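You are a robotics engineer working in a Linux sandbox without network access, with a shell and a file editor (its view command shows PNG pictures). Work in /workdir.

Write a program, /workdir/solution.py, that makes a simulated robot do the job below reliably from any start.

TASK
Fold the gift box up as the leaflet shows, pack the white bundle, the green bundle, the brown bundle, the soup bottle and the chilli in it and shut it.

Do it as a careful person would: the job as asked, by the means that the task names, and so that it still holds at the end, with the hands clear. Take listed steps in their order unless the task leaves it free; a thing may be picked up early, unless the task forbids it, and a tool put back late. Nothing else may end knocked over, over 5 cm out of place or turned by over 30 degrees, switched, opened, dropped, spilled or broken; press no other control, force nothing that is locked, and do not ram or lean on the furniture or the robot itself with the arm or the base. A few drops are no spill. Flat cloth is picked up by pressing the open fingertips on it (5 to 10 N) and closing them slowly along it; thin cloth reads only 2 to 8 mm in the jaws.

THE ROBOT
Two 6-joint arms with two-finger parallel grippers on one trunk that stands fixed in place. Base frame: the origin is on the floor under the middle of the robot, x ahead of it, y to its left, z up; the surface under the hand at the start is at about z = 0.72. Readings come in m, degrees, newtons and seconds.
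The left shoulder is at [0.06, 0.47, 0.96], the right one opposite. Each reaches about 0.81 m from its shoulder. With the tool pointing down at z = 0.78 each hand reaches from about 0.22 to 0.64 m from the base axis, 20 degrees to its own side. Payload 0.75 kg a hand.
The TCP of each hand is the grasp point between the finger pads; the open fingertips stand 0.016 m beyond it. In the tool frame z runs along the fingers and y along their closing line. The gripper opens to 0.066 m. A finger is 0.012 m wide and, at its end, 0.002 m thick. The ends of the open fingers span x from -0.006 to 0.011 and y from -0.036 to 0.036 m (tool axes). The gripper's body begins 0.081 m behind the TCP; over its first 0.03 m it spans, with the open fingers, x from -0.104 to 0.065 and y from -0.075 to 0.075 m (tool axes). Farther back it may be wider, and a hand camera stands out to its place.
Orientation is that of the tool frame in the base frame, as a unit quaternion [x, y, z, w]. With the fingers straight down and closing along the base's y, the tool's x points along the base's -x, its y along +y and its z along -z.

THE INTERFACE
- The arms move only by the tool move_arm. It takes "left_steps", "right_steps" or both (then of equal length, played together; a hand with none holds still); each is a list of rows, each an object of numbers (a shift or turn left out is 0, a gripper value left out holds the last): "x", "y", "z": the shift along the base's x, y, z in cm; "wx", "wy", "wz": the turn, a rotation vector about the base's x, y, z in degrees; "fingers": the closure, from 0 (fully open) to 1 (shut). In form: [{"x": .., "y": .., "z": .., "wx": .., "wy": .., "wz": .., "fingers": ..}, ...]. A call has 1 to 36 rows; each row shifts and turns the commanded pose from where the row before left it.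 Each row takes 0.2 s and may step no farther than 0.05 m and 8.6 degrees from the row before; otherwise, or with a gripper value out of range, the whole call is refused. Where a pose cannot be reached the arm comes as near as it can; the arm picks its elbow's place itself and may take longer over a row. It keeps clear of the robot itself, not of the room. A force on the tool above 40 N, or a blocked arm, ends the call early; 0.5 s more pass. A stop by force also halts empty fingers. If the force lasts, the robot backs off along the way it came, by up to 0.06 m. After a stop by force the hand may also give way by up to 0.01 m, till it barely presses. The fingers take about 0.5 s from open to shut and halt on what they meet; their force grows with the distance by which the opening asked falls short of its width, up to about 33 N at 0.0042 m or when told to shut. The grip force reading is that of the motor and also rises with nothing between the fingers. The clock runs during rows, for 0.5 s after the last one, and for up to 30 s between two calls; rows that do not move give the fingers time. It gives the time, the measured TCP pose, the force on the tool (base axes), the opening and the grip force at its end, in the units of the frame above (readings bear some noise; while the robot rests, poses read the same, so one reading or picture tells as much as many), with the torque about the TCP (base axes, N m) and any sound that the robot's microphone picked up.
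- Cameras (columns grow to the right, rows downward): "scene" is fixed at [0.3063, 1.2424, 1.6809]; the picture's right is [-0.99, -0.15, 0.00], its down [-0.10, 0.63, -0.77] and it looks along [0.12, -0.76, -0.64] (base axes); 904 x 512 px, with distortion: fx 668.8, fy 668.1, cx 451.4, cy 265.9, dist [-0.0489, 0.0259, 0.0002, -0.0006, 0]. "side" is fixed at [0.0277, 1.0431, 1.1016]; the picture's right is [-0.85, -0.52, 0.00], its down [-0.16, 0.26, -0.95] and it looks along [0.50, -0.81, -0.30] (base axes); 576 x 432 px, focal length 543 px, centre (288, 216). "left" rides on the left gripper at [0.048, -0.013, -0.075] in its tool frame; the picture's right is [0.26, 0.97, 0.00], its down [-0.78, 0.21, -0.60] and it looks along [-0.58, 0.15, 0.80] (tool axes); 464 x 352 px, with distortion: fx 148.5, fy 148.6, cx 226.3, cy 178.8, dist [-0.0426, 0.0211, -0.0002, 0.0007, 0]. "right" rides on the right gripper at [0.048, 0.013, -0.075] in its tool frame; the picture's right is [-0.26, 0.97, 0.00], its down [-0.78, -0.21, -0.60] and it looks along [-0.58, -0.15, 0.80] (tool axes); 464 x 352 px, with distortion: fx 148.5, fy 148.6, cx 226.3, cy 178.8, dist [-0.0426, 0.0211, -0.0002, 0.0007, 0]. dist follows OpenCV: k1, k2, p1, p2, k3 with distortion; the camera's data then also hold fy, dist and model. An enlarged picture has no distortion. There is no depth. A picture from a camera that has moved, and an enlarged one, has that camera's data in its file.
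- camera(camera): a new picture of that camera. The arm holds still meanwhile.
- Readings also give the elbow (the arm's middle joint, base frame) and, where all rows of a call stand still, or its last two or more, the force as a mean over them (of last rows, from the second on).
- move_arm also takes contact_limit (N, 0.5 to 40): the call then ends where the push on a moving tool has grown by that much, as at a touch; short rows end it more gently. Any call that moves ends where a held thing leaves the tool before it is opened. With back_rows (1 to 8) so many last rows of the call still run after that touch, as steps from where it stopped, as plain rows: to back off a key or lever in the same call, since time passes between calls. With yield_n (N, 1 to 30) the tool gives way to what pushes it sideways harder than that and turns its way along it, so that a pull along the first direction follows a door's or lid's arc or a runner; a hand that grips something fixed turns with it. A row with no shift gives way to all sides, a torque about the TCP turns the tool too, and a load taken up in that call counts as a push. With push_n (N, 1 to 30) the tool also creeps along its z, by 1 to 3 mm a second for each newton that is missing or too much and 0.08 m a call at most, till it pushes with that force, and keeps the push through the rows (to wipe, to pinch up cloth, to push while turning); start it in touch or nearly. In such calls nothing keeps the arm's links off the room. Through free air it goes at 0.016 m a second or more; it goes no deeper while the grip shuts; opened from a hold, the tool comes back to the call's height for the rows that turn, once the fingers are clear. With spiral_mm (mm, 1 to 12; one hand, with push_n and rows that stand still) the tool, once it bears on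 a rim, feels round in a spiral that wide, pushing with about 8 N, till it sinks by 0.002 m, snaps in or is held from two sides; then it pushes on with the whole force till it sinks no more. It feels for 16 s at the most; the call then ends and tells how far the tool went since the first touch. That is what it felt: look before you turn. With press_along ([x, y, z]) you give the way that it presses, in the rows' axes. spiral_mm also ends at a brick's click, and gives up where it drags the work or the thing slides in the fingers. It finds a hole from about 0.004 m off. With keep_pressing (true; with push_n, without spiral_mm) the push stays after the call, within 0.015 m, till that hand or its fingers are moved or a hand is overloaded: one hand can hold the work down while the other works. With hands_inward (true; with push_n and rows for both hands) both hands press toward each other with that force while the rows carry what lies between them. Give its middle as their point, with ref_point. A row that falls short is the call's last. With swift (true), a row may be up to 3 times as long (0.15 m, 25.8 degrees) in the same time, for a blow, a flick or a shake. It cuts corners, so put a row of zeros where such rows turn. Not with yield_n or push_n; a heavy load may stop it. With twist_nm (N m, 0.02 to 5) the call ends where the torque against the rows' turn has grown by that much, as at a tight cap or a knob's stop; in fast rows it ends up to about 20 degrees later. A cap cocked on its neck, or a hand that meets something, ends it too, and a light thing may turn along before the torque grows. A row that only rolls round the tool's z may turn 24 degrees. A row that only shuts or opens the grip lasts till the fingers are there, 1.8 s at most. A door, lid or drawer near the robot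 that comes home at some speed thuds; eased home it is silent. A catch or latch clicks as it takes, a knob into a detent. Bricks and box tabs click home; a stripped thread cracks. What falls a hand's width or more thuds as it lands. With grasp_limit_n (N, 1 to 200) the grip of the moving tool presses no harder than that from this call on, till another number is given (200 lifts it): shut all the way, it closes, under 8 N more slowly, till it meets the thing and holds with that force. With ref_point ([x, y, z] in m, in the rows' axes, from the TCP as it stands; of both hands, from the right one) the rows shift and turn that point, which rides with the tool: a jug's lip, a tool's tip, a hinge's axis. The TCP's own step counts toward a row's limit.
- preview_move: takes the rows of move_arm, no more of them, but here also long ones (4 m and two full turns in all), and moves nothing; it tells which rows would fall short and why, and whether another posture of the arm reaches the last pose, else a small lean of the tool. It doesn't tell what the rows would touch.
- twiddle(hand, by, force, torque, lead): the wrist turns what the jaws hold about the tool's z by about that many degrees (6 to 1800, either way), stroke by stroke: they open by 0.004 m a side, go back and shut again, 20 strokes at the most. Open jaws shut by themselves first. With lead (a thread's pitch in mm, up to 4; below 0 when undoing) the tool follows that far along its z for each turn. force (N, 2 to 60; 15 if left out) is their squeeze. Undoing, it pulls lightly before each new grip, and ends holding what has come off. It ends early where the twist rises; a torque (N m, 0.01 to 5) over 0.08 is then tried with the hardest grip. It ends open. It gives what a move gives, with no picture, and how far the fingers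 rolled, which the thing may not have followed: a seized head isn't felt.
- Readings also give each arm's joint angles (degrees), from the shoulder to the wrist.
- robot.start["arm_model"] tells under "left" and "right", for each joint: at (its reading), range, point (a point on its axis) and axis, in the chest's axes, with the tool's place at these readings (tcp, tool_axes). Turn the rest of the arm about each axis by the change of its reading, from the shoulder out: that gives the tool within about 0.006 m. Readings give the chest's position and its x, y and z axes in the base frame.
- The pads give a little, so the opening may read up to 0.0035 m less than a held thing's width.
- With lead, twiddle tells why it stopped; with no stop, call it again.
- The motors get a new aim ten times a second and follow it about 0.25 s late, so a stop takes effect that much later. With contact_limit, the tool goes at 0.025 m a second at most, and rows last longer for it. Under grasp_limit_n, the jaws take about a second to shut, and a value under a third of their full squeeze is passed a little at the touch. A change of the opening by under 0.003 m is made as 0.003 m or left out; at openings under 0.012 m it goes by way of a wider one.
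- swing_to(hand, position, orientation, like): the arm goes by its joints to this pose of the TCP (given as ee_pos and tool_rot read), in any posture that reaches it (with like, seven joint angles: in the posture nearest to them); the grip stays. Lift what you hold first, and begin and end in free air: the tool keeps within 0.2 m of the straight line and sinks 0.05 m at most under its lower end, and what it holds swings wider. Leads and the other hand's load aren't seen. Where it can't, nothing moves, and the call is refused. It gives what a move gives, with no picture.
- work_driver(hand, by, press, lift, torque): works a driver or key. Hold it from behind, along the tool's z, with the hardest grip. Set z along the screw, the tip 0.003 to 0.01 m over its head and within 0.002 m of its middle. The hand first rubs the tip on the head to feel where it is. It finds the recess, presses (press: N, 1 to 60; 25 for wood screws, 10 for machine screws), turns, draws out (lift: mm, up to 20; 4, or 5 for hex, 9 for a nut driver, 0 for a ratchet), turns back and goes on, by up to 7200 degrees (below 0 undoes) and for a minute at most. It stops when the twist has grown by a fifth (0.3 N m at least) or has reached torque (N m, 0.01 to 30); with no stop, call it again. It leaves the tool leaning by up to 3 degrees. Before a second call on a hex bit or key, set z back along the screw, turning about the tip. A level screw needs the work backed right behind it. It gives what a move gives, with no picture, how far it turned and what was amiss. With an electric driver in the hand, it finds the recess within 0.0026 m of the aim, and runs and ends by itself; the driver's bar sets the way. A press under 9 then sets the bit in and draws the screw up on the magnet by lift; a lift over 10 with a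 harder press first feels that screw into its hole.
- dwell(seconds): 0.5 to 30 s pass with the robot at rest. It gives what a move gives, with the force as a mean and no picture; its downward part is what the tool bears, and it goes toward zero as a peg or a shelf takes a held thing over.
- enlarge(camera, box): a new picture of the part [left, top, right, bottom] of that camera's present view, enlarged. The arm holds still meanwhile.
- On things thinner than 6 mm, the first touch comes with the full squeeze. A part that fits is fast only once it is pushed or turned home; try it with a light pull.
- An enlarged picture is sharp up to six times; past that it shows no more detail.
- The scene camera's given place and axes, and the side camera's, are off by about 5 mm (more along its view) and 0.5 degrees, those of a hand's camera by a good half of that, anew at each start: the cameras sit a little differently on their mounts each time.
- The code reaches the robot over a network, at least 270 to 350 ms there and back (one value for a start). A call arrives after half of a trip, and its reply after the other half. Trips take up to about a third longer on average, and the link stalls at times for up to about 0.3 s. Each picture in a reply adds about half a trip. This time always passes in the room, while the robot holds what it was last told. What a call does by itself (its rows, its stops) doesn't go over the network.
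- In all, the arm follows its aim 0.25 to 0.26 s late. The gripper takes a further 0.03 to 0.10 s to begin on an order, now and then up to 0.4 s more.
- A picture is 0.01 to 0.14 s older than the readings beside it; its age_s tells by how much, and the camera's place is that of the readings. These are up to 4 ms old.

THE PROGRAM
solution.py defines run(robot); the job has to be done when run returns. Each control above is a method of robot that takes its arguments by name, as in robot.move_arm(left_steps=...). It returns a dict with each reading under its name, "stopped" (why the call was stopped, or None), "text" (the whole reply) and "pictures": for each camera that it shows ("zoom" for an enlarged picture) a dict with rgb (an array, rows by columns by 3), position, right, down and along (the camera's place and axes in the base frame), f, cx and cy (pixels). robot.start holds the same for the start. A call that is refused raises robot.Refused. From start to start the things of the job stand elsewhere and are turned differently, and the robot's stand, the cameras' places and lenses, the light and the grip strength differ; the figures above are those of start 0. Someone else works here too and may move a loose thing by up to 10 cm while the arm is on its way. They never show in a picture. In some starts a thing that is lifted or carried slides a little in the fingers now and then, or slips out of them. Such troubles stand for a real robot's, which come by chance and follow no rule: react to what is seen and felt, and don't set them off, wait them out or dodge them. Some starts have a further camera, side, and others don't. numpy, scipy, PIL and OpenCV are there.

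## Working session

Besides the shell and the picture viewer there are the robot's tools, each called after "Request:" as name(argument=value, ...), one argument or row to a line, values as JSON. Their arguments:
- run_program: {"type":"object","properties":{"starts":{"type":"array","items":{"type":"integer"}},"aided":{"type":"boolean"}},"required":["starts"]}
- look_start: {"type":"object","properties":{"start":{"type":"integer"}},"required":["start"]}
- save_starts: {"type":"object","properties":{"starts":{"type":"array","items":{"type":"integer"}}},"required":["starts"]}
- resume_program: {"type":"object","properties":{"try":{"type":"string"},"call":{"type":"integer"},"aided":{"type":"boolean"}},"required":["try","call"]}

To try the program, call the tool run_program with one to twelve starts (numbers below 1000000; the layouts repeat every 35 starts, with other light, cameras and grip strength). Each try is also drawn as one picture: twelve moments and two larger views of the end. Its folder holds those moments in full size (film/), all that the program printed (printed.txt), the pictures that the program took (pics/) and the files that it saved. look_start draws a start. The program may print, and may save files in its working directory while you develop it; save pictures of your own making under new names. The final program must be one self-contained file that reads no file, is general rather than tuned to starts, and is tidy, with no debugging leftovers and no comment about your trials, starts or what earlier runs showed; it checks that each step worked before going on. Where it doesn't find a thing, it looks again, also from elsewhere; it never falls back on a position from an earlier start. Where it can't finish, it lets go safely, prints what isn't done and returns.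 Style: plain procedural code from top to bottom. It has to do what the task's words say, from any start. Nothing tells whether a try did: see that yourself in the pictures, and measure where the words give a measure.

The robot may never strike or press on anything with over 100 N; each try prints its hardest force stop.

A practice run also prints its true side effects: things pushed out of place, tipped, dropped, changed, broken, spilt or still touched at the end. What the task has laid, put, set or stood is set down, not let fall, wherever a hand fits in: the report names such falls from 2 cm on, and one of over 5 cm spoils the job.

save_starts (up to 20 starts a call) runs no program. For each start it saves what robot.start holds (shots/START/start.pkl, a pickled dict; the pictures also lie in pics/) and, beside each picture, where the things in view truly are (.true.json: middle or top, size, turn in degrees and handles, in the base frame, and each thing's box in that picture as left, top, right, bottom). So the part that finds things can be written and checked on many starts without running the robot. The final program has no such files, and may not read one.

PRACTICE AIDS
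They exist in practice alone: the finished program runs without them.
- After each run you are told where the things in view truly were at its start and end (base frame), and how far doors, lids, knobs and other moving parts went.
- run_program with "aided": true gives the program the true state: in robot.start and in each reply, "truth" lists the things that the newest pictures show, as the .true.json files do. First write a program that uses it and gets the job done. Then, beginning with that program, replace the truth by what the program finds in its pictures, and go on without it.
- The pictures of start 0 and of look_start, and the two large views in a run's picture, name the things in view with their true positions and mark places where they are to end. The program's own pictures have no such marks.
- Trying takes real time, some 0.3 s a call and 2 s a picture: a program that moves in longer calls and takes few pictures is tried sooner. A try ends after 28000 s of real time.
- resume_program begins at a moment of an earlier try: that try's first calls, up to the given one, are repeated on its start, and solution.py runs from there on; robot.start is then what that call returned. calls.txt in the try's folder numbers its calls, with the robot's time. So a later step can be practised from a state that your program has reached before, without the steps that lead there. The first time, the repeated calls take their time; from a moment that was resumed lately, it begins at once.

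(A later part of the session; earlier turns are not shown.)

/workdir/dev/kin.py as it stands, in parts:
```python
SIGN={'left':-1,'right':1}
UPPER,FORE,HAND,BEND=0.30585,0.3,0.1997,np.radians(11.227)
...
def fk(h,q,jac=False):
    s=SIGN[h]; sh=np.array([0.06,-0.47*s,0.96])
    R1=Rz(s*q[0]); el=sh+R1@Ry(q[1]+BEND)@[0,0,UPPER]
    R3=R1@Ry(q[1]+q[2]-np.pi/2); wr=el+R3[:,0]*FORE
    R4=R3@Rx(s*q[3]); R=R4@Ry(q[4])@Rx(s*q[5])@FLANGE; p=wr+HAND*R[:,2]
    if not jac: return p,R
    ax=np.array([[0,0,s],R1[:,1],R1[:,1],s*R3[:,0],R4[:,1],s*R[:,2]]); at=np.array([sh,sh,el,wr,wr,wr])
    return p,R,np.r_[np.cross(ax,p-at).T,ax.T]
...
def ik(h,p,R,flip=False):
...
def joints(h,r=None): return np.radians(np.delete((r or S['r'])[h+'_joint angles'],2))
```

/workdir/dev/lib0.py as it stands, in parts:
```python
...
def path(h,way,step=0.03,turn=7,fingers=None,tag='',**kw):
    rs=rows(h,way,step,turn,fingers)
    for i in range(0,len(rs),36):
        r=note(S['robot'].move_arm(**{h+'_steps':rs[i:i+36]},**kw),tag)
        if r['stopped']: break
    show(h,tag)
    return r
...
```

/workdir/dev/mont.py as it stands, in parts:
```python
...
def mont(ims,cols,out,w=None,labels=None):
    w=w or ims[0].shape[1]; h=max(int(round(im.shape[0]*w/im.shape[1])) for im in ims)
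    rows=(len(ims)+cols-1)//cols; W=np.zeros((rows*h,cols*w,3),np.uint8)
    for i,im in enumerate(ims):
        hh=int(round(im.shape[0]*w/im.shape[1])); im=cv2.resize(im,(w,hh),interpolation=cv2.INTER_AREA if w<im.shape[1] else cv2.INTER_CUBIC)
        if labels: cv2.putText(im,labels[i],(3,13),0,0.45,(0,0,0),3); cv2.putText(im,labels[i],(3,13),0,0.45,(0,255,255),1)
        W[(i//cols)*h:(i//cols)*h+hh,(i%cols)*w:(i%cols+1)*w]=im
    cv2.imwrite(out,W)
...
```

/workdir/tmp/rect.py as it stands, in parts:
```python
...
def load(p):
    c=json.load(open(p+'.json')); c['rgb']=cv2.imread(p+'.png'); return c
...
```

Request:
run_program(
  starts=[9,7,3],
  aided=true,
)

```text
start 9: the program ran to its end; ended at 189 s after 107 calls; force stops 0; side effects: none; picture: runs/005_start9/film.png
truly, at the start (base frame, m): gift box middle [0.399, 0.111, 0.721], turned 15.0 degrees; white bundle middle [0.467, -0.145, 0.73], turned -7.0 degrees; gift box inside top [0.398, 0.113, 0.723], turned 15.0 degrees; green bundle middle [0.341, -0.219, 0.73], turned -3.0 degrees; brown bundle middle [0.313, -0.306, 0.73], turned 2.0 degrees; soup bottle middle [0.552, -0.236, 0.732], turned 88.0 degrees; chilli middle [0.517, -0.355, 0.733], turned 4.0 degrees; gift box left front ear middle [0.303, -0.026, 0.721], turned to -0.0 degrees (shut 90.0, open 0.0); gift box left side middle [0.275, 0.078, 0.721], turned to 0.0 degrees (shut 90.0, open 0.0); gift box front wall middle [0.427, 0.007, 0.721], turned to -0.0 degrees (shut 90.0, open 0.0); gift box wall top middle [0.435, -0.022, 0.721], turned to -0.0 degrees (shut 90.0, open 0.0); gift box inner wall middle [0.442, -0.05, 0.721], turned to -0.0 degrees (shut 90.0, open 0.0); gift box left back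 ear middle [0.247, 0.182, 0.721], turned to 0.0 degrees (shut 90.0, open 0.0); gift box back wall middle [0.37, 0.216, 0.721], turned to -0.0 degrees (shut 90.0, open 0.0); gift box right front ear middle [0.55, 0.041, 0.721], turned to -0.0 degrees (shut 90.0, open 0.0); gift box right side middle [0.522, 0.145, 0.721], turned to 0.0 degrees (shut 90.0, open 0.0)
truly, at the end (base frame, m): gift box middle [0.399, 0.111, 0.721], turned 15.0 degrees; white bundle middle [0.467, -0.145, 0.73], turned -7.0 degrees; gift box inside top [0.398, 0.113, 0.723], turned 15.0 degrees; green bundle middle [0.341, -0.219, 0.73], turned -3.0 degrees; brown bundle middle [0.313, -0.306, 0.73], turned 2.0 degrees; soup bottle middle [0.552, -0.236, 0.732], turned 88.0 degrees; chilli middle [0.517, -0.355, 0.733], turned 4.0 degrees; gift box right back ear middle [0.494, 0.249, 0.721], turned to 0.0 degrees (shut 90.0, open 0.0); gift box back wall middle [0.37, 0.216, 0.721], turned to -0.0 degrees (shut 90.0, open 0.0); gift box right lid wing middle [0.456, 0.349, 0.721], turned to 0.0 degrees (shut 90.0, open 0.0); gift box lid middle [0.343, 0.315, 0.721], turned to 0.0 degrees (shut 90.0, open 0.0); gift box inner wall middle [0.442, -0.05, 0.721], turned to -0.0 degrees (shut 90.0, open 0.0); gift box left front ear middle [0.303, -0.026, 0.721], turned to -0.0 degrees (shut 90.0, open 0.0); gift box wall top middle [0.435, -0.022, 0.721], turned to -0.0 degrees (shut 90.0, open 0.0); gift box right side middle [0.522, 0.145, 0.721], turned to 0.0 degrees (shut 90.0, open 0.0); gift box front wall middle [0.427, 0.007, 0.721], turned to -0.0 degrees (shut 90.0, open 0.0)
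truly, parts that move: gift box left front ear turns from 90 (shut) to 0 (open) degrees: -0 at the start, -0 to -0 on the way, -0 at the end; gift box left side turns from 90 (shut) to 0 (open) degrees: 0 at the start, 0 to 0 on the way, 0 at the end; gift box front wall turns from 90 (shut) to 0 (open) degrees: -0 at the start, -0 to -0 on the way, -0 at the end; gift box wall top turns from 90 (shut) to 0 (open) degrees: -0 at the start, -0 to -0 on the way, -0 at the end; gift box inner wall turns from 90 (shut) to 0 (open) degrees: -0 at the start, -0 to -0 on the way, -0 at the end; gift box left back ear turns from 90 (shut) to 0 (open) degrees: 0 at the start, 0 to 0 on the way, 0 at the end; gift box back wall turns from 90 (shut) to 0 (open) degrees: -0 at the start, -0 to -0 on the way, -0 at the end; gift box right front ear turns from 90 (shut) to 0 (open) degrees: -0 at the start, -0 to -0 on the way, -0 at the end
 0.0661  
18 big r t 34.5 p [318.2 -97.1 812.3] err [ -0.6  -6.2 -14.2] [-2.1  1.2 -0.3] F [2.5, 2.1, -1.4] w 0.0661  
26 big l t 48.1 p [328.3 189.4 842.2] err [ 0.3  4.3 -9.9] [1.2 0.9 0.7] F [1.8, -1.5, -1.8] w 0.0661  
26 big r t 48.1 p [ 421.6 -106.1  839. ] err [-6.  -3.3 -7.5] [-1.1  1.3  0.4] F [-2.0, -3.7, 1.1] w 0.0661  
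33 big l t 60.8 p [361.4 178.6 887.8] err [-4.8  3.2 -6.9] [0.9 0.8 0.2] F [-3.1, 2.3, 0.6] w 0.0661  
33 big r t 60.8 p [ 362.9 -163.1  881.8] err [ -2.   -0.9 -12.3] [-1.3  1.3  1.1] F [2.5, 2.3, -0.8] w 0.0661  
41 big l t 74.1 p [428.5 216.7 877.9] err [ -0.4   4.  -12.7] [0.8 1.6 0.4] F [3.1, -2.0, -0.6] w 0.0661  
41 big r t 74.1 p [ 313.7 -140.7  838.6] err [-0.  -4.3 -8.6] [-1.2  0.8 -0.9] F [2.2, 2.6, 0.0] w 0.0661  
48 big l t 86.9 p [329.2 225.3 834.9] err [-1.  -0.8 -2.7] [ 0.7  0.3 -0.3] F [0.3, -0.1, 0.3] w 0.0661  
48 big r t 86.9 p [400.1 -91.6 893.9] err [ -3.9  -3.  -10. ] [-1.1  0.6  0.1] F [-3.3, -3.9, 0.0] w 0.0661  
56 big l t 100.4 p [323.7 257.8 876.9] err [ 0.7  2.2 -8.4] [0.6 1.3 0.1] F [2.9, -0.9, -0.6] w 0.0661  
56 big r t 100.4 p [353.5 -88.8 833.7] err [ -4.   -3.7 -18.2] [-1.6  1.4  0.7] F [2.3, 3.8, -0.7] w 0.0661  
63 big l t 113.3 p [381.4 202.1 845.1] err [-6.6  2.2 -7.3] [0.7 1.1 0.1] F [-1.6, 2.4, 0.5] w 0.0661  
63 big r t 113.3 p [ 422.2 -185.4  833.3] err [ -5.   -2.1 -15.3] [-1.2  1.9  0. ] F [2.7, 3.8, -1.6] w 0.0661  
71 big l t 126.6 p [420.8 238.1 824.3] err [-2.1 -1.7 -3.5] [ 0.3  0.3 -0.6] F [1.1, 0.0, 1.0] w 0.0661  
71 big r t 126.6 p [ 374.3 -132.7  848.9] err [-4.9 -5.4 -9. ] [-1.1  1.1 -0.1] F [-2.0, -1.8, -0.5] w 0.0661  
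78 big l t 139.6 p [361.5 219.8 828.7] err [-2.5  6.1 -6.3] [0.6 1.  0.3] F [-2.2, 2.3, -0.3] w 0.0661  
78 big r t 139.6 p [361.7 -78.8 841.7] err [-2.1 -7.3 -8.9] [-1.1  1.3  0.1] F [-3.2, -3.7, 0.4] w 0.0661  
86 big l t 153.2 p [364.4 226.3 828.8] err [ -3.9   1.3 -12. ] [ 1.   1.2 -0.2] F [2.6, -1.1, -1.1] w 0.0661  
86 big r t 153.2 p [ 381.  -173.2  823.3] err [ -3.7  -2.1 -14.3] [-1.5  1.3  0.1] F [3.0, 2.6, -1.1] w 0.0661  
93 big l t 166.3 p [308.1 165.2 873.7] err [-2.2  5.7 -8.3] [0.5 0.8 0.3] F [-0.3, 2.2, 0.4] w 0.0661  
93 big r t 166.3 p [ 344.  -113.2  887.2] err [ -3.   -8.9 -19.2] [-2.2  1.9  0.1] F [0.6, -0.1, -2.3] w 0.0661  
101 big l t 179.5 p [413.2 253.5 887.6] err [-5.7  1.9 -9.7] [0.5 1.1 0.3] F [-2.2, 2.1, -0.4] w 0.0661  
101 big r t 179.5 p [ 366.6 -188.9  822.5] err [-2.4 -2.  -4.3] [-0.4  0.6 -0.1] F [0.1, 0.2, 1.6] w 0.0661

start 7: the program ran to its end; ended at 186 s after 107 calls; force stops 0; side effects: none; picture: runs/005_start7/film.png
truly, at the start (base frame, m): gift box middle [0.378, 0.171, 0.721], turned -6.0 degrees; white bundle middle [0.377, -0.069, 0.73], turned -6.0 degrees; gift box inside top [0.378, 0.173, 0.723], turned -6.0 degrees; green bundle middle [0.509, -0.294, 0.73], turned 177.0 degrees; brown bundle middle [0.586, -0.085, 0.73], turned -17.0 degrees; soup bottle middle [0.607, -0.234, 0.732], turned 180.0 degrees; chilli middle [0.43, -0.197, 0.733], turned -16.0 degrees; gift box front wall middle [0.366, 0.064, 0.721], turned to -0.0 degrees (shut 90.0, open 0.0); gift box right side middle [0.505, 0.158, 0.721], turned to 0.0 degrees (shut 90.0, open 0.0); gift box back wall middle [0.389, 0.279, 0.721], turned to -0.0 degrees (shut 90.0, open 0.0); gift box wall top middle [0.363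, 0.034, 0.721], turned to -0.0 degrees (shut 90.0, open 0.0); gift box left side middle [0.25, 0.185, 0.721], turned to -0.0 degrees (shut 90.0, open 0.0); gift box right front ear middle [0.494, 0.051, 0.721], turned to -0.0 degrees (shut 90.0, open 0.0); gift box inner wall middle [0.36, 0.005, 0.721], turned to -0.0 degrees (shut 90.0, open 0.0); gift box left front ear middle [0.239, 0.078, 0.721], turned to -0.0 degrees (shut 90.0, open 0.0); gift box right back ear middle [0.516, 0.265, 0.721], turned to 0.0 degrees (shut 90.0, open 0.0)
truly, at the end (base frame, m): gift box middle [0.378, 0.171, 0.721], turned -6.0 degrees; white bundle middle [0.377, -0.069, 0.73], turned -6.0 degrees; gift box inside top [0.378, 0.173, 0.723], turned -6.0 degrees; green bundle middle [0.509, -0.294, 0.73], turned 177.0 degrees; brown bundle middle [0.586, -0.085, 0.73], turned -17.0 degrees; soup bottle middle [0.607, -0.234, 0.732], turned 180.0 degrees; chilli middle [0.43, -0.197, 0.733], turned -16.0 degrees; gift box back wall middle [0.389, 0.279, 0.721], turned to -0.0 degrees (shut 90.0, open 0.0); gift box right back ear middle [0.516, 0.265, 0.721], turned to 0.0 degrees (shut 90.0, open 0.0); gift box lid middle [0.4, 0.381, 0.721], turned to 0.0 degrees (shut 90.0, open 0.0); gift box right lid wing middle [0.517, 0.372, 0.721], turned to 0.0 degrees (shut 90.0, open 0.0); gift box right side middle [0.505, 0.158, 0.721], turned to 0.0 degrees (shut 90.0, open 0.0); gift box inner wall middle [0.36, 0.005, 0.721], turned to -0.0 degrees (shut 90.0, open 0.0); gift box left back ear middle [0.262, 0.292, 0.721], turned to 0.0 degrees (shut 90.0, open 0.0); gift box wall top middle [0.363, 0.034, 0.721], turned to -0.0 degrees (shut 90.0, open 0.0); gift box left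 lid wing middle [0.283, 0.397, 0.721], turned to 0.0 degrees (shut 90.0, open 0.0)
truly, parts that move: gift box front wall turns from 90 (shut) to 0 (open) degrees: -0 at the start, -0 to -0 on the way, -0 at the end; gift box right side turns from 90 (shut) to 0 (open) degrees: 0 at the start, 0 to 0 on the way, 0 at the end; gift box back wall turns from 90 (shut) to 0 (open) degrees: -0 at the start, -0 to -0 on the way, -0 at the end; gift box wall top turns from 90 (shut) to 0 (open) degrees: -0 at the start, -0 to -0 on the way, -0 at the end; gift box left side turns from 90 (shut) to 0 (open) degrees: -0 at the start, -0 to -0 on the way, -0 at the end; gift box right front ear turns from 90 (shut) to 0 (open) degrees: -0 at the start, -0 to -0 on the way, -0 at the end; gift box inner wall turns from 90 (shut) to 0 (open) degrees: -0 at the start, -0 to -0 on the way, -0 at the end; gift box left front ear turns from 90 (shut) to 0 (open) degrees: -0 at the start, -0 to -0 on the way, -0 at the end
[-2.0, 2.2, 1.3] w 0.066  
18 big r t 33.2 p [318.7 -96.6 812.4] err [ -0.1  -5.7 -14.1] [-1.8  1.2 -0.6] F [2.6, 3.1, -1.5] w 0.066  
26 big l t 46.5 p [328.6 189.4 842.8] err [ 0.6  4.3 -9.3] [1.2 1.1 0.7] F [2.2, -1.7, -1.4] w 0.066  
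26 big r t 46.5 p [ 421.9 -105.9  838.9] err [-5.7 -3.1 -7.6] [-1.   1.   0.5] F [-2.4, -3.1, 0.5] w 0.066  
33 big l t 59.2 p [361.4 177.6 887.9] err [-4.8  2.2 -6.8] [0.8 0.9 0.4] F [-2.9, 1.9, -0.6] w 0.066  
33 big r t 59.2 p [ 362.5 -163.1  881.8] err [ -2.4  -0.9 -12.3] [-1.3  1.2  1. ] F [2.4, 2.1, -0.8] w 0.066  
41 big l t 72.6 p [427.8 216.1 877.9] err [ -1.1   3.4 -12.7] [ 1.   1.5 -0.1] F [2.5, -2.9, 0.0] w 0.066  
41 big r t 72.6 p [ 313.7 -141.2  837.6] err [-0.  -4.8 -9.6] [-1.1  0.8 -1. ] F [0.4, 1.3, -0.7] w 0.066  
48 big l t 85.3 p [329.7 225.1 835.2] err [-0.5 -1.  -2.4] [0.5 0.1 0.1] F [0.7, -0.8, 0.6] w 0.066  
48 big r t 85.3 p [400.2 -91.5 893.7] err [ -3.8  -2.9 -10.2] [-1.2  0.7 -0. ] F [-2.2, -4.1, -0.5] w 0.066  
56 big l t 98.7 p [323.1 257.3 876.8] err [ 0.1  1.7 -8.5] [ 0.6  1.4 -0. ] F [3.0, -0.8, 0.0] w 0.066  
56 big r t 98.7 p [352.9 -87.9 834.8] err [ -4.6  -2.8 -17.1] [-1.6  1.4  1. ] F [3.2, 3.5, -0.9] w 0.066  
63 big l t 111.5 p [381.8 202.5 845.4] err [-6.2  2.6 -7. ] [1.  1.1 0.2] F [-3.3, 1.3, 0.9] w 0.066  
63 big r t 111.5 p [ 423.  -186.5  833.6] err [ -4.2  -3.2 -15. ] [-1.4  1.7 -0.2] F [1.6, 3.1, -0.9] w 0.066  
71 big l t 124.7 p [420.1 239.6 822.5] err [-2.8 -0.2 -5.3] [ 0.5  0.5 -0.8] F [-0.7, 0.4, -0.1] w 0.066  
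71 big r t 124.7 p [ 375.  -134.   848.9] err [-4.2 -6.7 -9. ] [-1.4  0.9 -0.1] F [-2.6, -2.0, -0.1] w 0.066  
78 big l t 137.6 p [361.7 219.  828.9] err [-2.3  5.3 -6.1] [0.5 1.  0.7] F [-1.8, 0.5, -0.2] w 0.066  
78 big r t 137.6 p [362.  -78.8 840.8] err [-1.8 -7.3 -9.8] [-1.2  0.9  0.3] F [-1.4, -4.1, 0.4] w 0.066  
86 big l t 150.7 p [363.9 226.4 828.5] err [ -4.4   1.4 -12.3] [ 0.9  1.6 -0. ] F [2.2, -1.3, -1.4] w 0.066  
86 big r t 150.7 p [ 380.6 -173.3  823.2] err [ -4.1  -2.2 -14.4] [-1.3  1.4  0.1] F [3.8, 2.8, -2.1] w 0.066  
93 big l t 163.6 p [307.5 164.8 873.8] err [-2.8  5.3 -8.2] [0.7 1.  0.3] F [-1.4, 3.0, -0.1] w 0.066  
93 big r t 163.6 p [ 343.6 -114.1  887. ] err [ -3.4  -9.8 -19.4] [-2.2  2.   0.4] F [-0.3, -0.4, -2.1] w 0.066  
101 big l t 177.1 p [413.5 253.1 888.6] err [-5.4  1.5 -8.7] [0.6 0.8 0.3] F [-2.7, 1.1, -0.5] w 0.066  
101 big r t 177.1 p [ 366.7 -188.5  822.5] err [-2.3 -1.6 -4.3] [-0.7  0.2  0. ] F [0.4, 1.4, 0.6] w 0.066

start 3: the program ran to its end; ended at 183 s after 107 calls; force stops 0; side effects: none; picture: runs/005_start3/film.png
truly, at the start (base frame, m): gift box middle [0.444, 0.152, 0.721], turned 18.0 degrees; white bundle middle [0.369, -0.107, 0.73], turned 6.0 degrees; gift box inside top [0.443, 0.154, 0.723], turned 18.0 degrees; green bundle middle [0.427, -0.221, 0.73], turned 30.0 degrees; brown bundle middle [0.512, -0.362, 0.73], turned 178.0 degrees; soup bottle middle [0.59, -0.063, 0.732], turned -156.0 degrees; chilli middle [0.703, -0.207, 0.733], turned 43.0 degrees; gift box left side middle [0.322, 0.113, 0.721], turned to 0.0 degrees (shut 90.0, open 0.0); gift box back wall middle [0.411, 0.255, 0.721], turned to -0.0 degrees (shut 90.0, open 0.0); gift box left back ear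 middle [0.29, 0.216, 0.721], turned to 0.0 degrees (shut 90.0, open 0.0); gift box front wall middle [0.477, 0.049, 0.721], turned to -0.0 degrees (shut 90.0, open 0.0); gift box left front ear middle [0.354, 0.011, 0.721], turned to -0.0 degrees (shut 90.0, open 0.0); gift box wall top middle [0.486, 0.02, 0.721], turned to -0.0 degrees (shut 90.0, open 0.0); gift box inner wall middle [0.495, -0.008, 0.721], turned to -0.0 degrees (shut 90.0, open 0.0); gift box right side middle [0.566, 0.191, 0.721], turned to 0.0 degrees (shut 90.0, open 0.0); gift box right back ear middle [0.534, 0.293, 0.721], turned to 0.0 degrees (shut 90.0, open 0.0)
truly, at the end (base frame, m): gift box middle [0.444, 0.152, 0.721], turned 18.0 degrees; white bundle middle [0.369, -0.107, 0.73], turned 6.0 degrees; gift box inside top [0.443, 0.154, 0.723], turned 18.0 degrees; green bundle middle [0.427, -0.221, 0.73], turned 30.0 degrees; brown bundle middle [0.512, -0.362, 0.73], turned 178.0 degrees; soup bottle middle [0.59, -0.063, 0.732], turned -156.0 degrees; chilli middle [0.703, -0.207, 0.733], turned 43.0 degrees; gift box back wall middle [0.411, 0.255, 0.721], turned to -0.0 degrees (shut 90.0, open 0.0); gift box lid middle [0.38, 0.353, 0.721], turned to 0.0 degrees (shut 90.0, open 0.0); gift box right back ear middle [0.534, 0.293, 0.721], turned to 0.0 degrees (shut 90.0, open 0.0); gift box right lid wing middle [0.491, 0.392, 0.721], turned to 0.0 degrees (shut 90.0, open 0.0); gift box left back ear middle [0.29, 0.216, 0.721], turned to 0.0 degrees (shut 90.0, open 0.0); gift box right side middle [0.566, 0.191, 0.721], turned to 0.0 degrees (shut 90.0, open 0.0); gift box left front ear middle [0.354, 0.011, 0.721], turned to -0.0 degrees (shut 90.0, open 0.0);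 gift box left lid wing middle [0.267, 0.321, 0.721], turned to 0.0 degrees (shut 90.0, open 0.0); gift box left side middle [0.322, 0.113, 0.721], turned to 0.0 degrees (shut 90.0, open 0.0)
truly, parts that move: gift box left side turns from 90 (shut) to 0 (open) degrees: 0 at the start, 0 to 0 on the way, 0 at the end; gift box back wall turns from 90 (shut) to 0 (open) degrees: -0 at the start, -0 to -0 on the way, -0 at the end; gift box left back ear turns from 90 (shut) to 0 (open) degrees: 0 at the start, 0 to 0 on the way, 0 at the end; gift box front wall turns from 90 (shut) to 0 (open) degrees: -0 at the start, -0 to -0 on the way, -0 at the end; gift box left front ear turns from 90 (shut) to 0 (open) degrees: -0 at the start, -0 to -0 on the way, -0 at the end; gift box wall top turns from 90 (shut) to 0 (open) degrees: -0 at the start, -0 to -0 on the way, -0 at the end; gift box inner wall turns from 90 (shut) to 0 (open) degrees: -0 at the start, -0 to -0 on the way, -0 at the end; gift box right side turns from 90 (shut) to 0 (open) degrees: 0 at the start, 0 to 0 on the way, 0 at the end
w 0.0661  
18 big r t 33.0 p [318.5 -96.1 812.1] err [ -0.3  -5.2 -14.4] [-1.8  1.1 -0.5] F [3.2, 3.3, -1.0] w 0.0661  
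26 big l t 46.0 p [328.3 190.7 843.2] err [ 0.3  5.6 -8.9] [0.8 1.  0.7] F [1.8, -2.2, -1.3] w 0.0661  
26 big r t 46.0 p [ 422.7 -105.4  837.9] err [-4.9 -2.6 -8.6] [-1.1  1.2  0.7] F [-2.9, -3.4, 0.6] w 0.0661  
33 big l t 58.5 p [360.6 178.2 887.1] err [-5.6  2.8 -7.6] [1.2 0.8 0. ] F [-3.1, 2.1, 0.4] w 0.0661  
33 big r t 58.5 p [ 361.7 -162.4  881.6] err [ -3.2  -0.2 -12.5] [-1.4  1.1  1.3] F [3.4, 1.9, -0.2] w 0.0661  
41 big l t 71.6 p [428.9 215.7 877.7] err [  0.    3.  -12.9] [0.8 1.5 0.4] F [1.5, -2.8, -0.5] w 0.0661  
41 big r t 71.6 p [ 314.4 -140.5  838.8] err [ 0.7 -4.1 -8.4] [-1.1  0.9 -0.7] F [1.9, 2.2, -0.7] w 0.0661  
48 big l t 84.2 p [329.1 224.8 835.2] err [-1.1 -1.3 -2.4] [ 0.5  0.1 -0.3] F [-0.4, -1.1, 0.8] w 0.0661  
48 big r t 84.2 p [400.3 -91.5 894.1] err [-3.7 -2.9 -9.8] [-1.4  0.7  0.2] F [-3.4, -4.4, 0.2] w 0.0661  
56 big l t 97.5 p [323.6 258.  878.3] err [ 0.6  2.4 -7. ] [0.8 1.3 0.4] F [1.7, -1.4, -1.6] w 0.0661  
56 big r t 97.5 p [352.5 -88.2 833.8] err [ -5.   -3.1 -18.1] [-1.5  1.5  0.5] F [3.7, 3.3, -1.2] w 0.0661  
63 big l t 110.1 p [382.2 202.3 845.6] err [-5.8  2.4 -6.8] [0.8 1.1 0.2] F [-3.0, 1.7, -0.1] w 0.0661  
63 big r t 110.1 p [ 422.4 -186.6  834.3] err [ -4.8  -3.3 -14.3] [-1.3  2.  -0.1] F [2.8, 2.5, -1.0] w 0.0661  
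71 big l t 123.2 p [420.2 239.8 823.9] err [-2.7  0.  -3.9] [ 0.3  0.3 -0.8] F [-0.5, -0.3, 1.5] w 0.0661  
71 big r t 123.2 p [ 374.8 -133.5  848.7] err [-4.4 -6.2 -9.2] [-1.4  1.2  0.2] F [-3.9, -2.0, 0.4] w 0.0661  
78 big l t 135.7 p [361.1 219.  827.8] err [-2.9  5.3 -7.2] [0.7 1.  0.5] F [-1.2, 2.7, 0.0] w 0.0661  
78 big r t 135.7 p [362.6 -78.6 841.5] err [-1.2 -7.1 -9.1] [-1.3  1.3  0.1] F [-2.3, -4.0, -0.2] w 0.0661  
86 big l t 148.6 p [364.7 225.7 829. ] err [ -3.6   0.7 -11.8] [ 1.   1.5 -0.4] F [2.9, -2.1, -1.5] w 0.0661  
86 big r t 148.6 p [ 381.  -174.1  822.7] err [ -3.7  -3.  -14.9] [-1.3  1.5 -0.1] F [2.4, 2.5, -1.3] w 0.0661  
93 big l t 161.3 p [308.8 167.  874.7] err [-1.5  7.5 -7.3] [0.5 0.9 0.5] F [-0.7, 2.8, 0.6] w 0.0661  
93 big r t 161.3 p [ 344.  -114.   887.4] err [ -3.   -9.7 -19. ] [-2.1  2.2  0. ] F [-0.3, 0.1, -2.3] w 0.0661  
101 big l t 174.3 p [412.8 254.4 888.4] err [-6.1  2.8 -8.9] [0.7 1.  0.1] F [-3.2, 1.8, -0.6] w 0.0661  
101 big r t 174.3 p [ 367.2 -187.3  823.7] err [-1.8 -0.4 -3.1] [-0.7  0.2 -0.1] F [0.8, 1.0, 1.5] w 0.0661
```

```bash
ls /workdir/runs
```

```text
002_start0
003_start9
004_start9
005_start3
005_start7
005_start9
```

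```bash
cat > /workdir/dev/plot.py <<'EOF'
import cv2,numpy as np
COL=[(200,0,0),(0,0,220),(0,150,0),(0,140,220),(160,0,160),(150,150,0),(0,0,0)]
def panel(series,title='',w=420,h=300,line=False):
    im=np.full((h,w,3),255,np.uint8)
    X=np.concatenate([np.ravel(s[0]) for s in series]);Y=np.concatenate([np.ravel(s[1]) for s in series])
    x0,x1,y0,y1=np.nanmin(X),np.nanmax(X)+1e-9,np.nanmin(Y),np.nanmax(Y)+1e-9
    f=lambda x,y:(int(45+(x-x0)/(x1-x0)*(w-55)),int(h-20-(y-y0)/(y1-y0)*(h-40)))
    for t in np.linspace(0,1,5):
        x=x0+t*(x1-x0);y=y0+t*(y1-y0)
        cv2.line(im,f(x,y0),f(x,y1),(230,230,230));cv2.line(im,f(x0,y),f(x1,y),(230,230,230))
        cv2.putText(im,'%.3g'%x,(f(x,y0)[0]-22,h-5),0,.35,0);cv2.putText(im,'%.3g'%y,(0,f(x0,y)[1]+4),0,.35,0)
    for k,s in enumerate(series):
        pts=[f(x,y) for x,y in zip(s[0],s[1]) if np.isfinite(x+y)]
        for p in pts: cv2.circle(im,p,2,COL[k%7],-1)
        if line and len(pts)>1: cv2.polylines(im,[np.array(pts)],False,COL[k%7],1,cv2.LINE_AA)
    cv2.putText(im,title,(50,13),0,.45,0)
    return im
def sheet(ps,cols,out='/workdir/tmp/m.png'):
    while len(ps)%cols: ps.append(ps[0]*0)
    cv2.imwrite(out,np.vstack([np.hstack(ps[i:i+cols]) for i in range(0,len(ps),cols)]))
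EOF
cat > /workdir/tmp/t.py <<'EOF'
exec(open('/workdir/dev/lib0.py').read()); exec(open('/workdir/dev/kin.py').read()); exec(open('/workdir/dev/plot.py').read())
D=[]
for s in (9,7,3):
  L=pickle.load(open(f'/workdir/runs/005_start{s}/log.pkl','rb'))
  for h in SIGN:
    d=[]
    for e in L[3:]:
        if e['tag'] not in('big','small'): continue
        r=e['r']; q=joints(h,r); c=ik(h,*e['aim'][h]); J=fk(h,q,1)[2]
        d.append(np.r_[q,c-q,J.T@np.r_[r[h+'_contact_force'],r[h+'_wrist_torque']],J[2],(J[:3]+np.cross(J[3:].T,-HAND*fk(h,q)[1][:,2]).T)[2]])
    D.append(np.array(d))
pickle.dump(D,open('/workdir/tmp/D.pkl','wb'))
ps=[panel([(np.clip(np.degrees(np.diff(d[:,j])),-2,2),np.degrees(d[1:,6+j])) for d in D],f'j{j+1} lag vs move',w=330,h=260) for j in range(6)]
ps+=[panel([(d[:,12+j],np.degrees(d[:,6+j])) for d in D],f'j{j+1} lag vs tau',w=330,h=260) for j in range(6)]
sheet(ps,6)
for j in range(6):
  for d in D:
    A=np.c_[d[:,12+j],np.ones(len(d)),d[:,18+j],d[:,24+j]] if j in(1,2) else np.c_[d[:,12+j],np.ones(len(d)),d[:,18+j]]
    x=np.linalg.lstsq(A,d[:,6+j],rcond=None)[0]
    print(j+1,'kp',round(-1/x[0],1),np.degrees(x[1:]).round(2),'res',np.degrees(np.std(A@x-d[:,6+j])).round(3),end=' | ')
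  print()
EOF
python3 /workdir/tmp/t.py; head -3 /workdir/runs/005_start9/printed.txt; grep -c reach /workdir/runs/005*/printed.txt
```

```text
1 kp 206.5 [0.05 0.  ] res 0.299 | 1 kp 187.7 [0.08 0.  ] res 0.32 | 1 kp 526.2 [0.06 0.  ] res 0.281 | 1 kp 350.4 [0.07 0.  ] res 0.354 | 1 kp 222.6 [0.08 0.  ] res 0.279 | 1 kp 653.7 [0.07 0.  ] res 0.356 | 
2 kp 122.5 [-2.79 -5.15  0.56] res 0.448 | 2 kp 146.9 [-3.04 -0.78 -3.3 ] res 0.514 | 2 kp 260.3 [-2.62 -3.9  -0.16] res 0.473 | 2 kp 134.0 [-3.26 -2.64 -2.02] res 0.465 | 2 kp 112.1 [-2.81 -4.88  0.17] res 0.463 | 2 kp 107.2 [-3.46 -2.88 -2.17] res 0.483 | 
3 kp 128.7 [0.42 0.03 3.14] res 0.216 | 3 kp 153.3 [-0.05  2.17 -0.71] res 0.252 | 3 kp 162.8 [0.65 0.35 3.81] res 0.223 | 3 kp 139.8 [-0.19  1.91 -0.93] res 0.248 | 3 kp 120.4 [ 0.32 -0.47  3.24] res 0.23 | 3 kp 164.7 [-0.24  1.3  -0.66] res 0.296 | 
4 kp 185.5 [-0.08  5.8 ] res 0.232 | 4 kp -231.8 [0.05 4.93] res 0.285 | 4 kp 232.9 [-0.11  5.78] res 0.26 | 4 kp -247.1 [0.04 4.29] res 0.332 | 4 kp 322.0 [-0.09  5.25] res 0.221 | 4 kp -674.5 [0.09 3.64] res 0.339 | 
5 kp -1437.4 [-0.06  4.66] res 0.256 | 5 kp 2840.8 [-0.25  3.24] res 0.249 | 5 kp 670.4 [-0.06  4.25] res 0.26 | 5 kp -18835.8 [-0.21  3.9 ] res 0.225 | 5 kp 1144.7 [-0.06  5.73] res 0.259 | 5 kp 651.6 [-0.28  2.68] res 0.241 | 
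6 kp 12.6 [ 0. -0.] res 0.32 | 6 kp 9.3 [0.21 0.  ] res 0.389 | 6 kp 8.5 [ 0.03 -0.  ] res 0.354 | 6 kp 6.2 [ 0.19 -0.  ] res 0.379 | 6 kp 12.1 [0.03 0.  ] res 0.344 | 6 kp 8.1 [0.18 0.  ] res 0.396 | 
1 swing r t 1.6 p [ 375.3 -136.   852.5] err [-4.7 -6.  -7.5] [-1.2  1.2 -0.6] F [-3.3, -2.1, -0.5] w 0.0661  
2 swing l t 4.1 p [375.7 200.6 848.7] err [ -4.3   0.6 -11.3] [ 1.2  1.6 -0. ] F [1.4, -2.7, -0.1] w 0.0661  
3 big l t 8.0 p [419.8 190.  858.1] err [-6.1  0.9 -6.9] [ 0.7  0.9 -0.1] F [-2.7, 1.6, 0.0] w 0.0661  
/workdir/runs/005_start3/printed.txt:0
/workdir/runs/005_start7/printed.txt:0
/workdir/runs/005_start9/printed.txt:0
```

View /workdir/tmp/m.png

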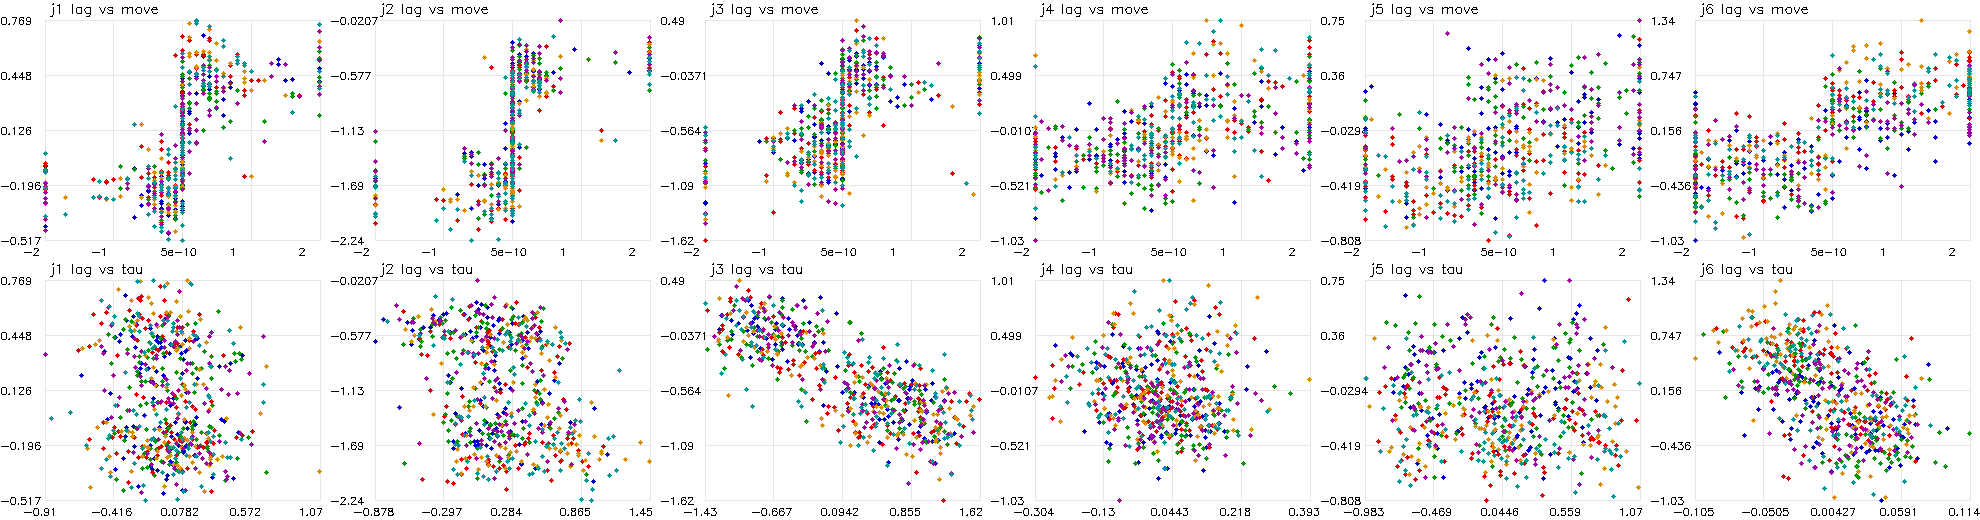

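```bash
cat > /workdir/tmp/t.py <<'EOF'
exec(open('/workdir/dev/lib0.py').read()); exec(open('/workdir/dev/kin.py').read()); exec(open('/workdir/dev/plot.py').read())
D=pickle.load(open('/workdir/tmp/D.pkl','rb'))
ps=[]
for j in range(6):
  out=[];ser=[]
  for d in D+[np.vstack(D)]:
    mv=np.degrees(np.diff(d[:,j])); e=d[1:]; m=abs(mv)>0.15; e=e[m]; sg=np.sign(mv[m]); big=abs(mv[m])>3
    g=e[:,18+j] if j>2 else (0.3*e[:,18+j]+0.7*e[:,24+j])
    A=np.c_[sg,sg*big,g] if 0<j<5 else np.c_[sg,sg*big]
    A=np.c_[A,np.ones(len(sg))]
    y=np.degrees(e[:,6+j])
    x=np.linalg.lstsq(A,y,rcond=None)[0]
    print(j+1,x.round(2),'res',np.std(A@x-y).round(3),end=' | ')
    ser.append((np.nonzero(m)[0],y-A@x))
  ps.append(panel(ser[:6],f'j{j+1} res vs n',w=500,h=250))
  print()
sheet(ps,3)
EOF
python3 /workdir/tmp/t.py
```

```text
1 [0.34 0.01 0.07] res 0.108 | 1 [ 0.32 -0.01  0.15] res 0.123 | 1 [0.29 0.04 0.06] res 0.113 | 1 [ 0.36 -0.07  0.14] res 0.147 | 1 [0.29 0.1  0.05] res 0.135 | 1 [ 0.36 -0.01  0.14] res 0.153 | 1 [0.32 0.01 0.1 ] res 0.142 | 
2 [ 0.58  0.05  2.57 -0.04] res 0.126 | 2 [ 0.6   0.18  1.27 -0.58] res 0.26 | 2 [0.58 0.03 3.63 0.35] res 0.165 | 2 [ 0.55  0.19  0.93 -0.71] res 0.254 | 2 [0.61 0.03 3.58 0.38] res 0.157 | 2 [ 0.65  0.04  1.49 -0.53] res 0.204 | 2 [ 0.59  0.09  1.83 -0.33] res 0.211 | 
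3 [0.28 0.27 3.08 0.39] res 0.221 | 3 [0.28 0.2  3.51 0.46] res 0.273 | 3 [0.25 0.23 2.58 0.26] res 0.181 | 3 [0.32 0.18 2.29 0.11] res 0.257 | 3 [ 0.38  0.17  1.47 -0.02] res 0.221 | 3 [0.27 0.13 6.12 1.16] res 0.275 | 3 [0.29 0.2  3.64 0.5 ] res 0.243 | 
4 [ 0.11  0.14  4.28 -0.07] res 0.196 | 4 [0.19 0.02 3.09 0.03] res 0.236 | 4 [ 0.17  0.03  3.4  -0.1 ] res 0.207 | 4 [ 0.19 -0.1   3.24  0.04] res 0.31 | 4 [ 0.08  0.11  3.99 -0.08] res 0.208 | 4 [ 0.25 -0.06  1.79  0.08] res 0.286 | 4 [ 0.17 -0.01  3.15 -0.02] res 0.257 | 
5 [ 0.09 -0.01  2.46 -0.03] res 0.244 | 5 [ 0.12 -0.04  2.8  -0.25] res 0.215 | 5 [ 0.13 -0.09  2.18 -0.04] res 0.253 | 5 [ 0.08  0.05  3.01 -0.22] res 0.195 | 5 [ 0.1   0.04  4.01 -0.06] res 0.244 | 5 [ 0.1  -0.05  2.8  -0.28] res 0.215 | 5 [ 0.11 -0.02  3.75 -0.15] res 0.251 | 
6 [ 0.21  0.24 -0.01] res 0.258 | 6 [0.39 0.01 0.24] res 0.24 | 6 [ 0.37  0.15 -0.  ] res 0.243 | 6 [0.48 0.06 0.22] res 0.268 | 6 [0.25 0.06 0.01] res 0.267 | 6 [ 0.42 -0.01  0.19] res 0.257 | 6 [0.35 0.07 0.11] res 0.303 | 
```

View /workdir/tmp/m.png

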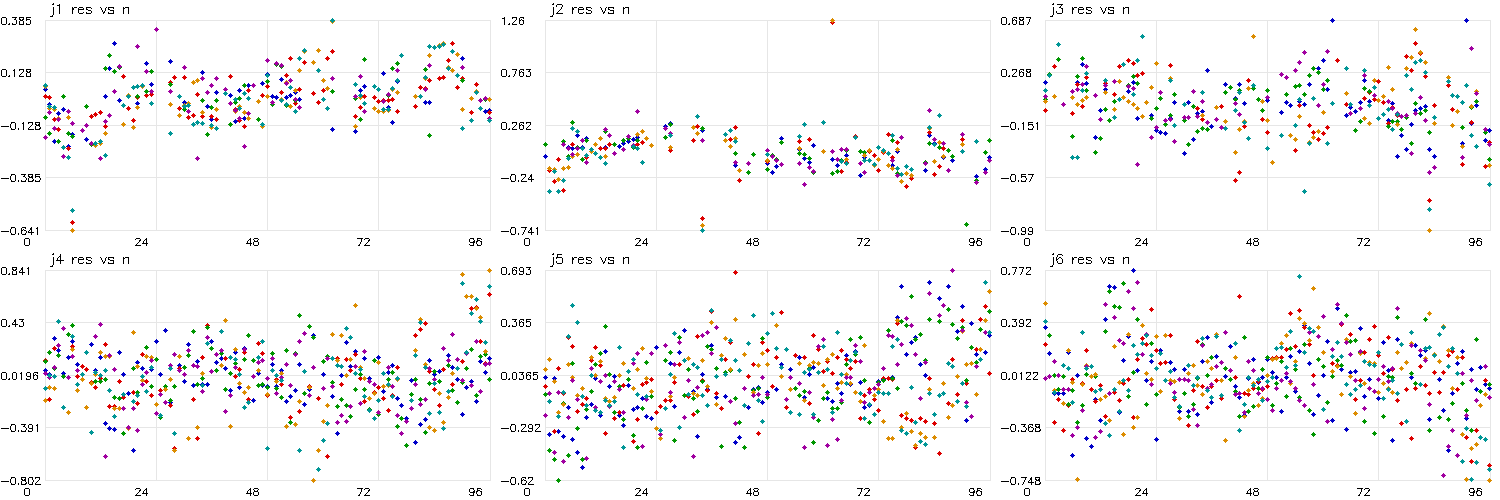

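```bash
cat > /workdir/tmp/t.py <<'EOF'
exec(open('/workdir/dev/lib0.py').read()); exec(open('/workdir/dev/kin.py').read()); exec(open('/workdir/dev/plot.py').read())
from scipy.optimize import least_squares
runs=[]
for s in (9,7,3):
  L=pickle.load(open(f'/workdir/runs/005_start{s}/log.pkl','rb'))
  for h in SIGN:
    seq=[];prev=L[2]['aim'][h]
    for e in L[3:]:
        if e['tag'] not in('big','small'): continue
        r=e['r']; a=e['aim'][h]; n=14 if e['tag']=='big' else 1
        w=Rot.from_matrix(a[1]@prev[1].T).as_rotvec()
        cs=np.array([ik(h,prev[0]+(a[0]-prev[0])*t,Rot.from_rotvec(w*t).as_matrix()@prev[1]) for t in np.arange(1,n+1)/n])
        gs=[]
        for c in cs:
            p,R,J=fk(h,c,1); gs.append([J[2],(J[:3]+np.cross(J[3:].T,-HAND*R[:,2]).T)[2]])
        P=np.array(r[h+'_ee_pos']); q=ik(h,P,fk(h,joints(h,r))[1])
        seq.append((cs,np.array(gs),q,fk(h,q,1)[2])); prev=a
    runs.append(seq)
def sim(x,seq):
    out=[];q=None
    for cs,gs,qm,J in seq:
        for c,g in zip(cs,gs):
            mid=c-np.r_[0,x[6:10],0]*g[0]-np.r_[0,x[10:12],0,0,0]*g[1]
            b=x[:6]+np.r_[0,x[12:14],0,0,0]*abs(g[1])
            q=mid if q is None else np.clip(q,mid-b,mid+b)
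        out.append(J@(qm-q)); q=qm
    return np.array(out[1:])*[1000,1000,1000,200,200,200]
x0=np.radians([.33,.6,.4,.17,.1,.4,1,1,3,3,1,1,0,0])
f=least_squares(lambda x:np.concatenate([sim(x,s).ravel() for s in runs]),x0,loss='soft_l1',x_scale=.01)
print(np.degrees(f.x).round(2)); E=[sim(f.x,s) for s in runs]; print(np.vstack(E).std(0))
sheet([panel([(np.arange(len(e)),e[:,j]) for e in E],'xyzabc'[j],w=600,h=250,line=True) for j in range(6)],3)
EOF
python3 /workdir/tmp/t.py
```

```text
[ 0.34 -0.02  0.19  0.16  0.09  0.32  0.04 -0.56  2.9   4.51  2.66  2.37  1.58  0.87]
[0.75567861 0.9023845  0.85870563 0.66769932 0.61043548 0.63732297]
```

View /workdir/tmp/m.png

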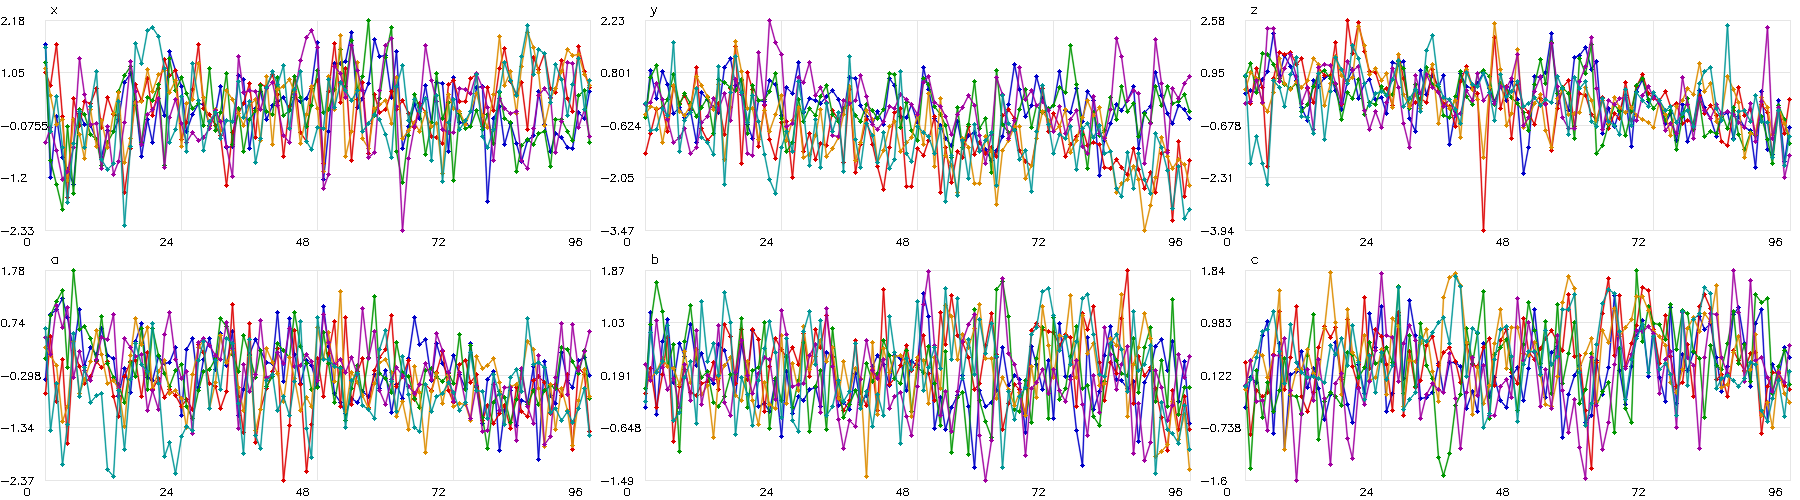

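```bash
cat > /workdir/tmp/t.py <<'EOF'
import json,glob,pickle,numpy as np,cv2,sys
sys.path.insert(0,'/workdir/dev'); from mont import mont
sets=[]
for s in range(20):
    d={}
    for f in glob.glob(f'/workdir/shots/{s}/pics/*.true.json'):
        for t in json.load(open(f))['things']: d[t['name']]=t
    sets.append(d)
for s in (9,7,3):
    for e in pickle.load(open(f'/workdir/runs/005_start{s}/log.pkl','rb')): sets[s].update({t['name']:t for t in e['truth']})
acc={}
for d in sets:
    c=np.array(d['gift box']['centre'])
    v=np.array(d['gift box back wall']['centre'])-d['gift box inner wall']['centre']; u=np.array(d['gift box right side']['centre'])-d['gift box left side']['centre']
    a=(np.arctan2(-v[0],v[1])+np.arctan2(u[1],u[0]))/2; R=np.array([[np.cos(a),np.sin(a),0],[-np.sin(a),np.cos(a),0],[0,0,1]])
    for n,t in d.items():
        if 'pivot' in t: acc.setdefault(n,[]).append(np.r_[(R@(t['pivot']-c))[:2],(R@(t['centre']-c))[:2],(R@t['axis'])[:2]/1000,np.array(t['shut_open'])/1000])
for n,a in acc.items(): print(n,len(a),(np.mean(a,0)*1000).round(1))
ims=[]
for s in range(20):
    im=cv2.imread(f'/workdir/shots/{s}/pics/000_left.png'); ims.append(im)
mont(ims,5,'/workdir/tmp/m.png',360)
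EOF
python3 /workdir/tmp/t.py
```

```text
Traceback (most recent call last):
  File "/workdir/tmp/t.py", line 14, in <module>
    v=np.array(d['gift box back wall']['centre'])-d['gift box inner wall']['centre']; u=np.array(d['gift box right side']['centre'])-d['gift box left side']['centre']
                                                                                                                                     ~^^^^^^^^^^^^^^^^^^^^^^
KeyError: 'gift box left side'
```

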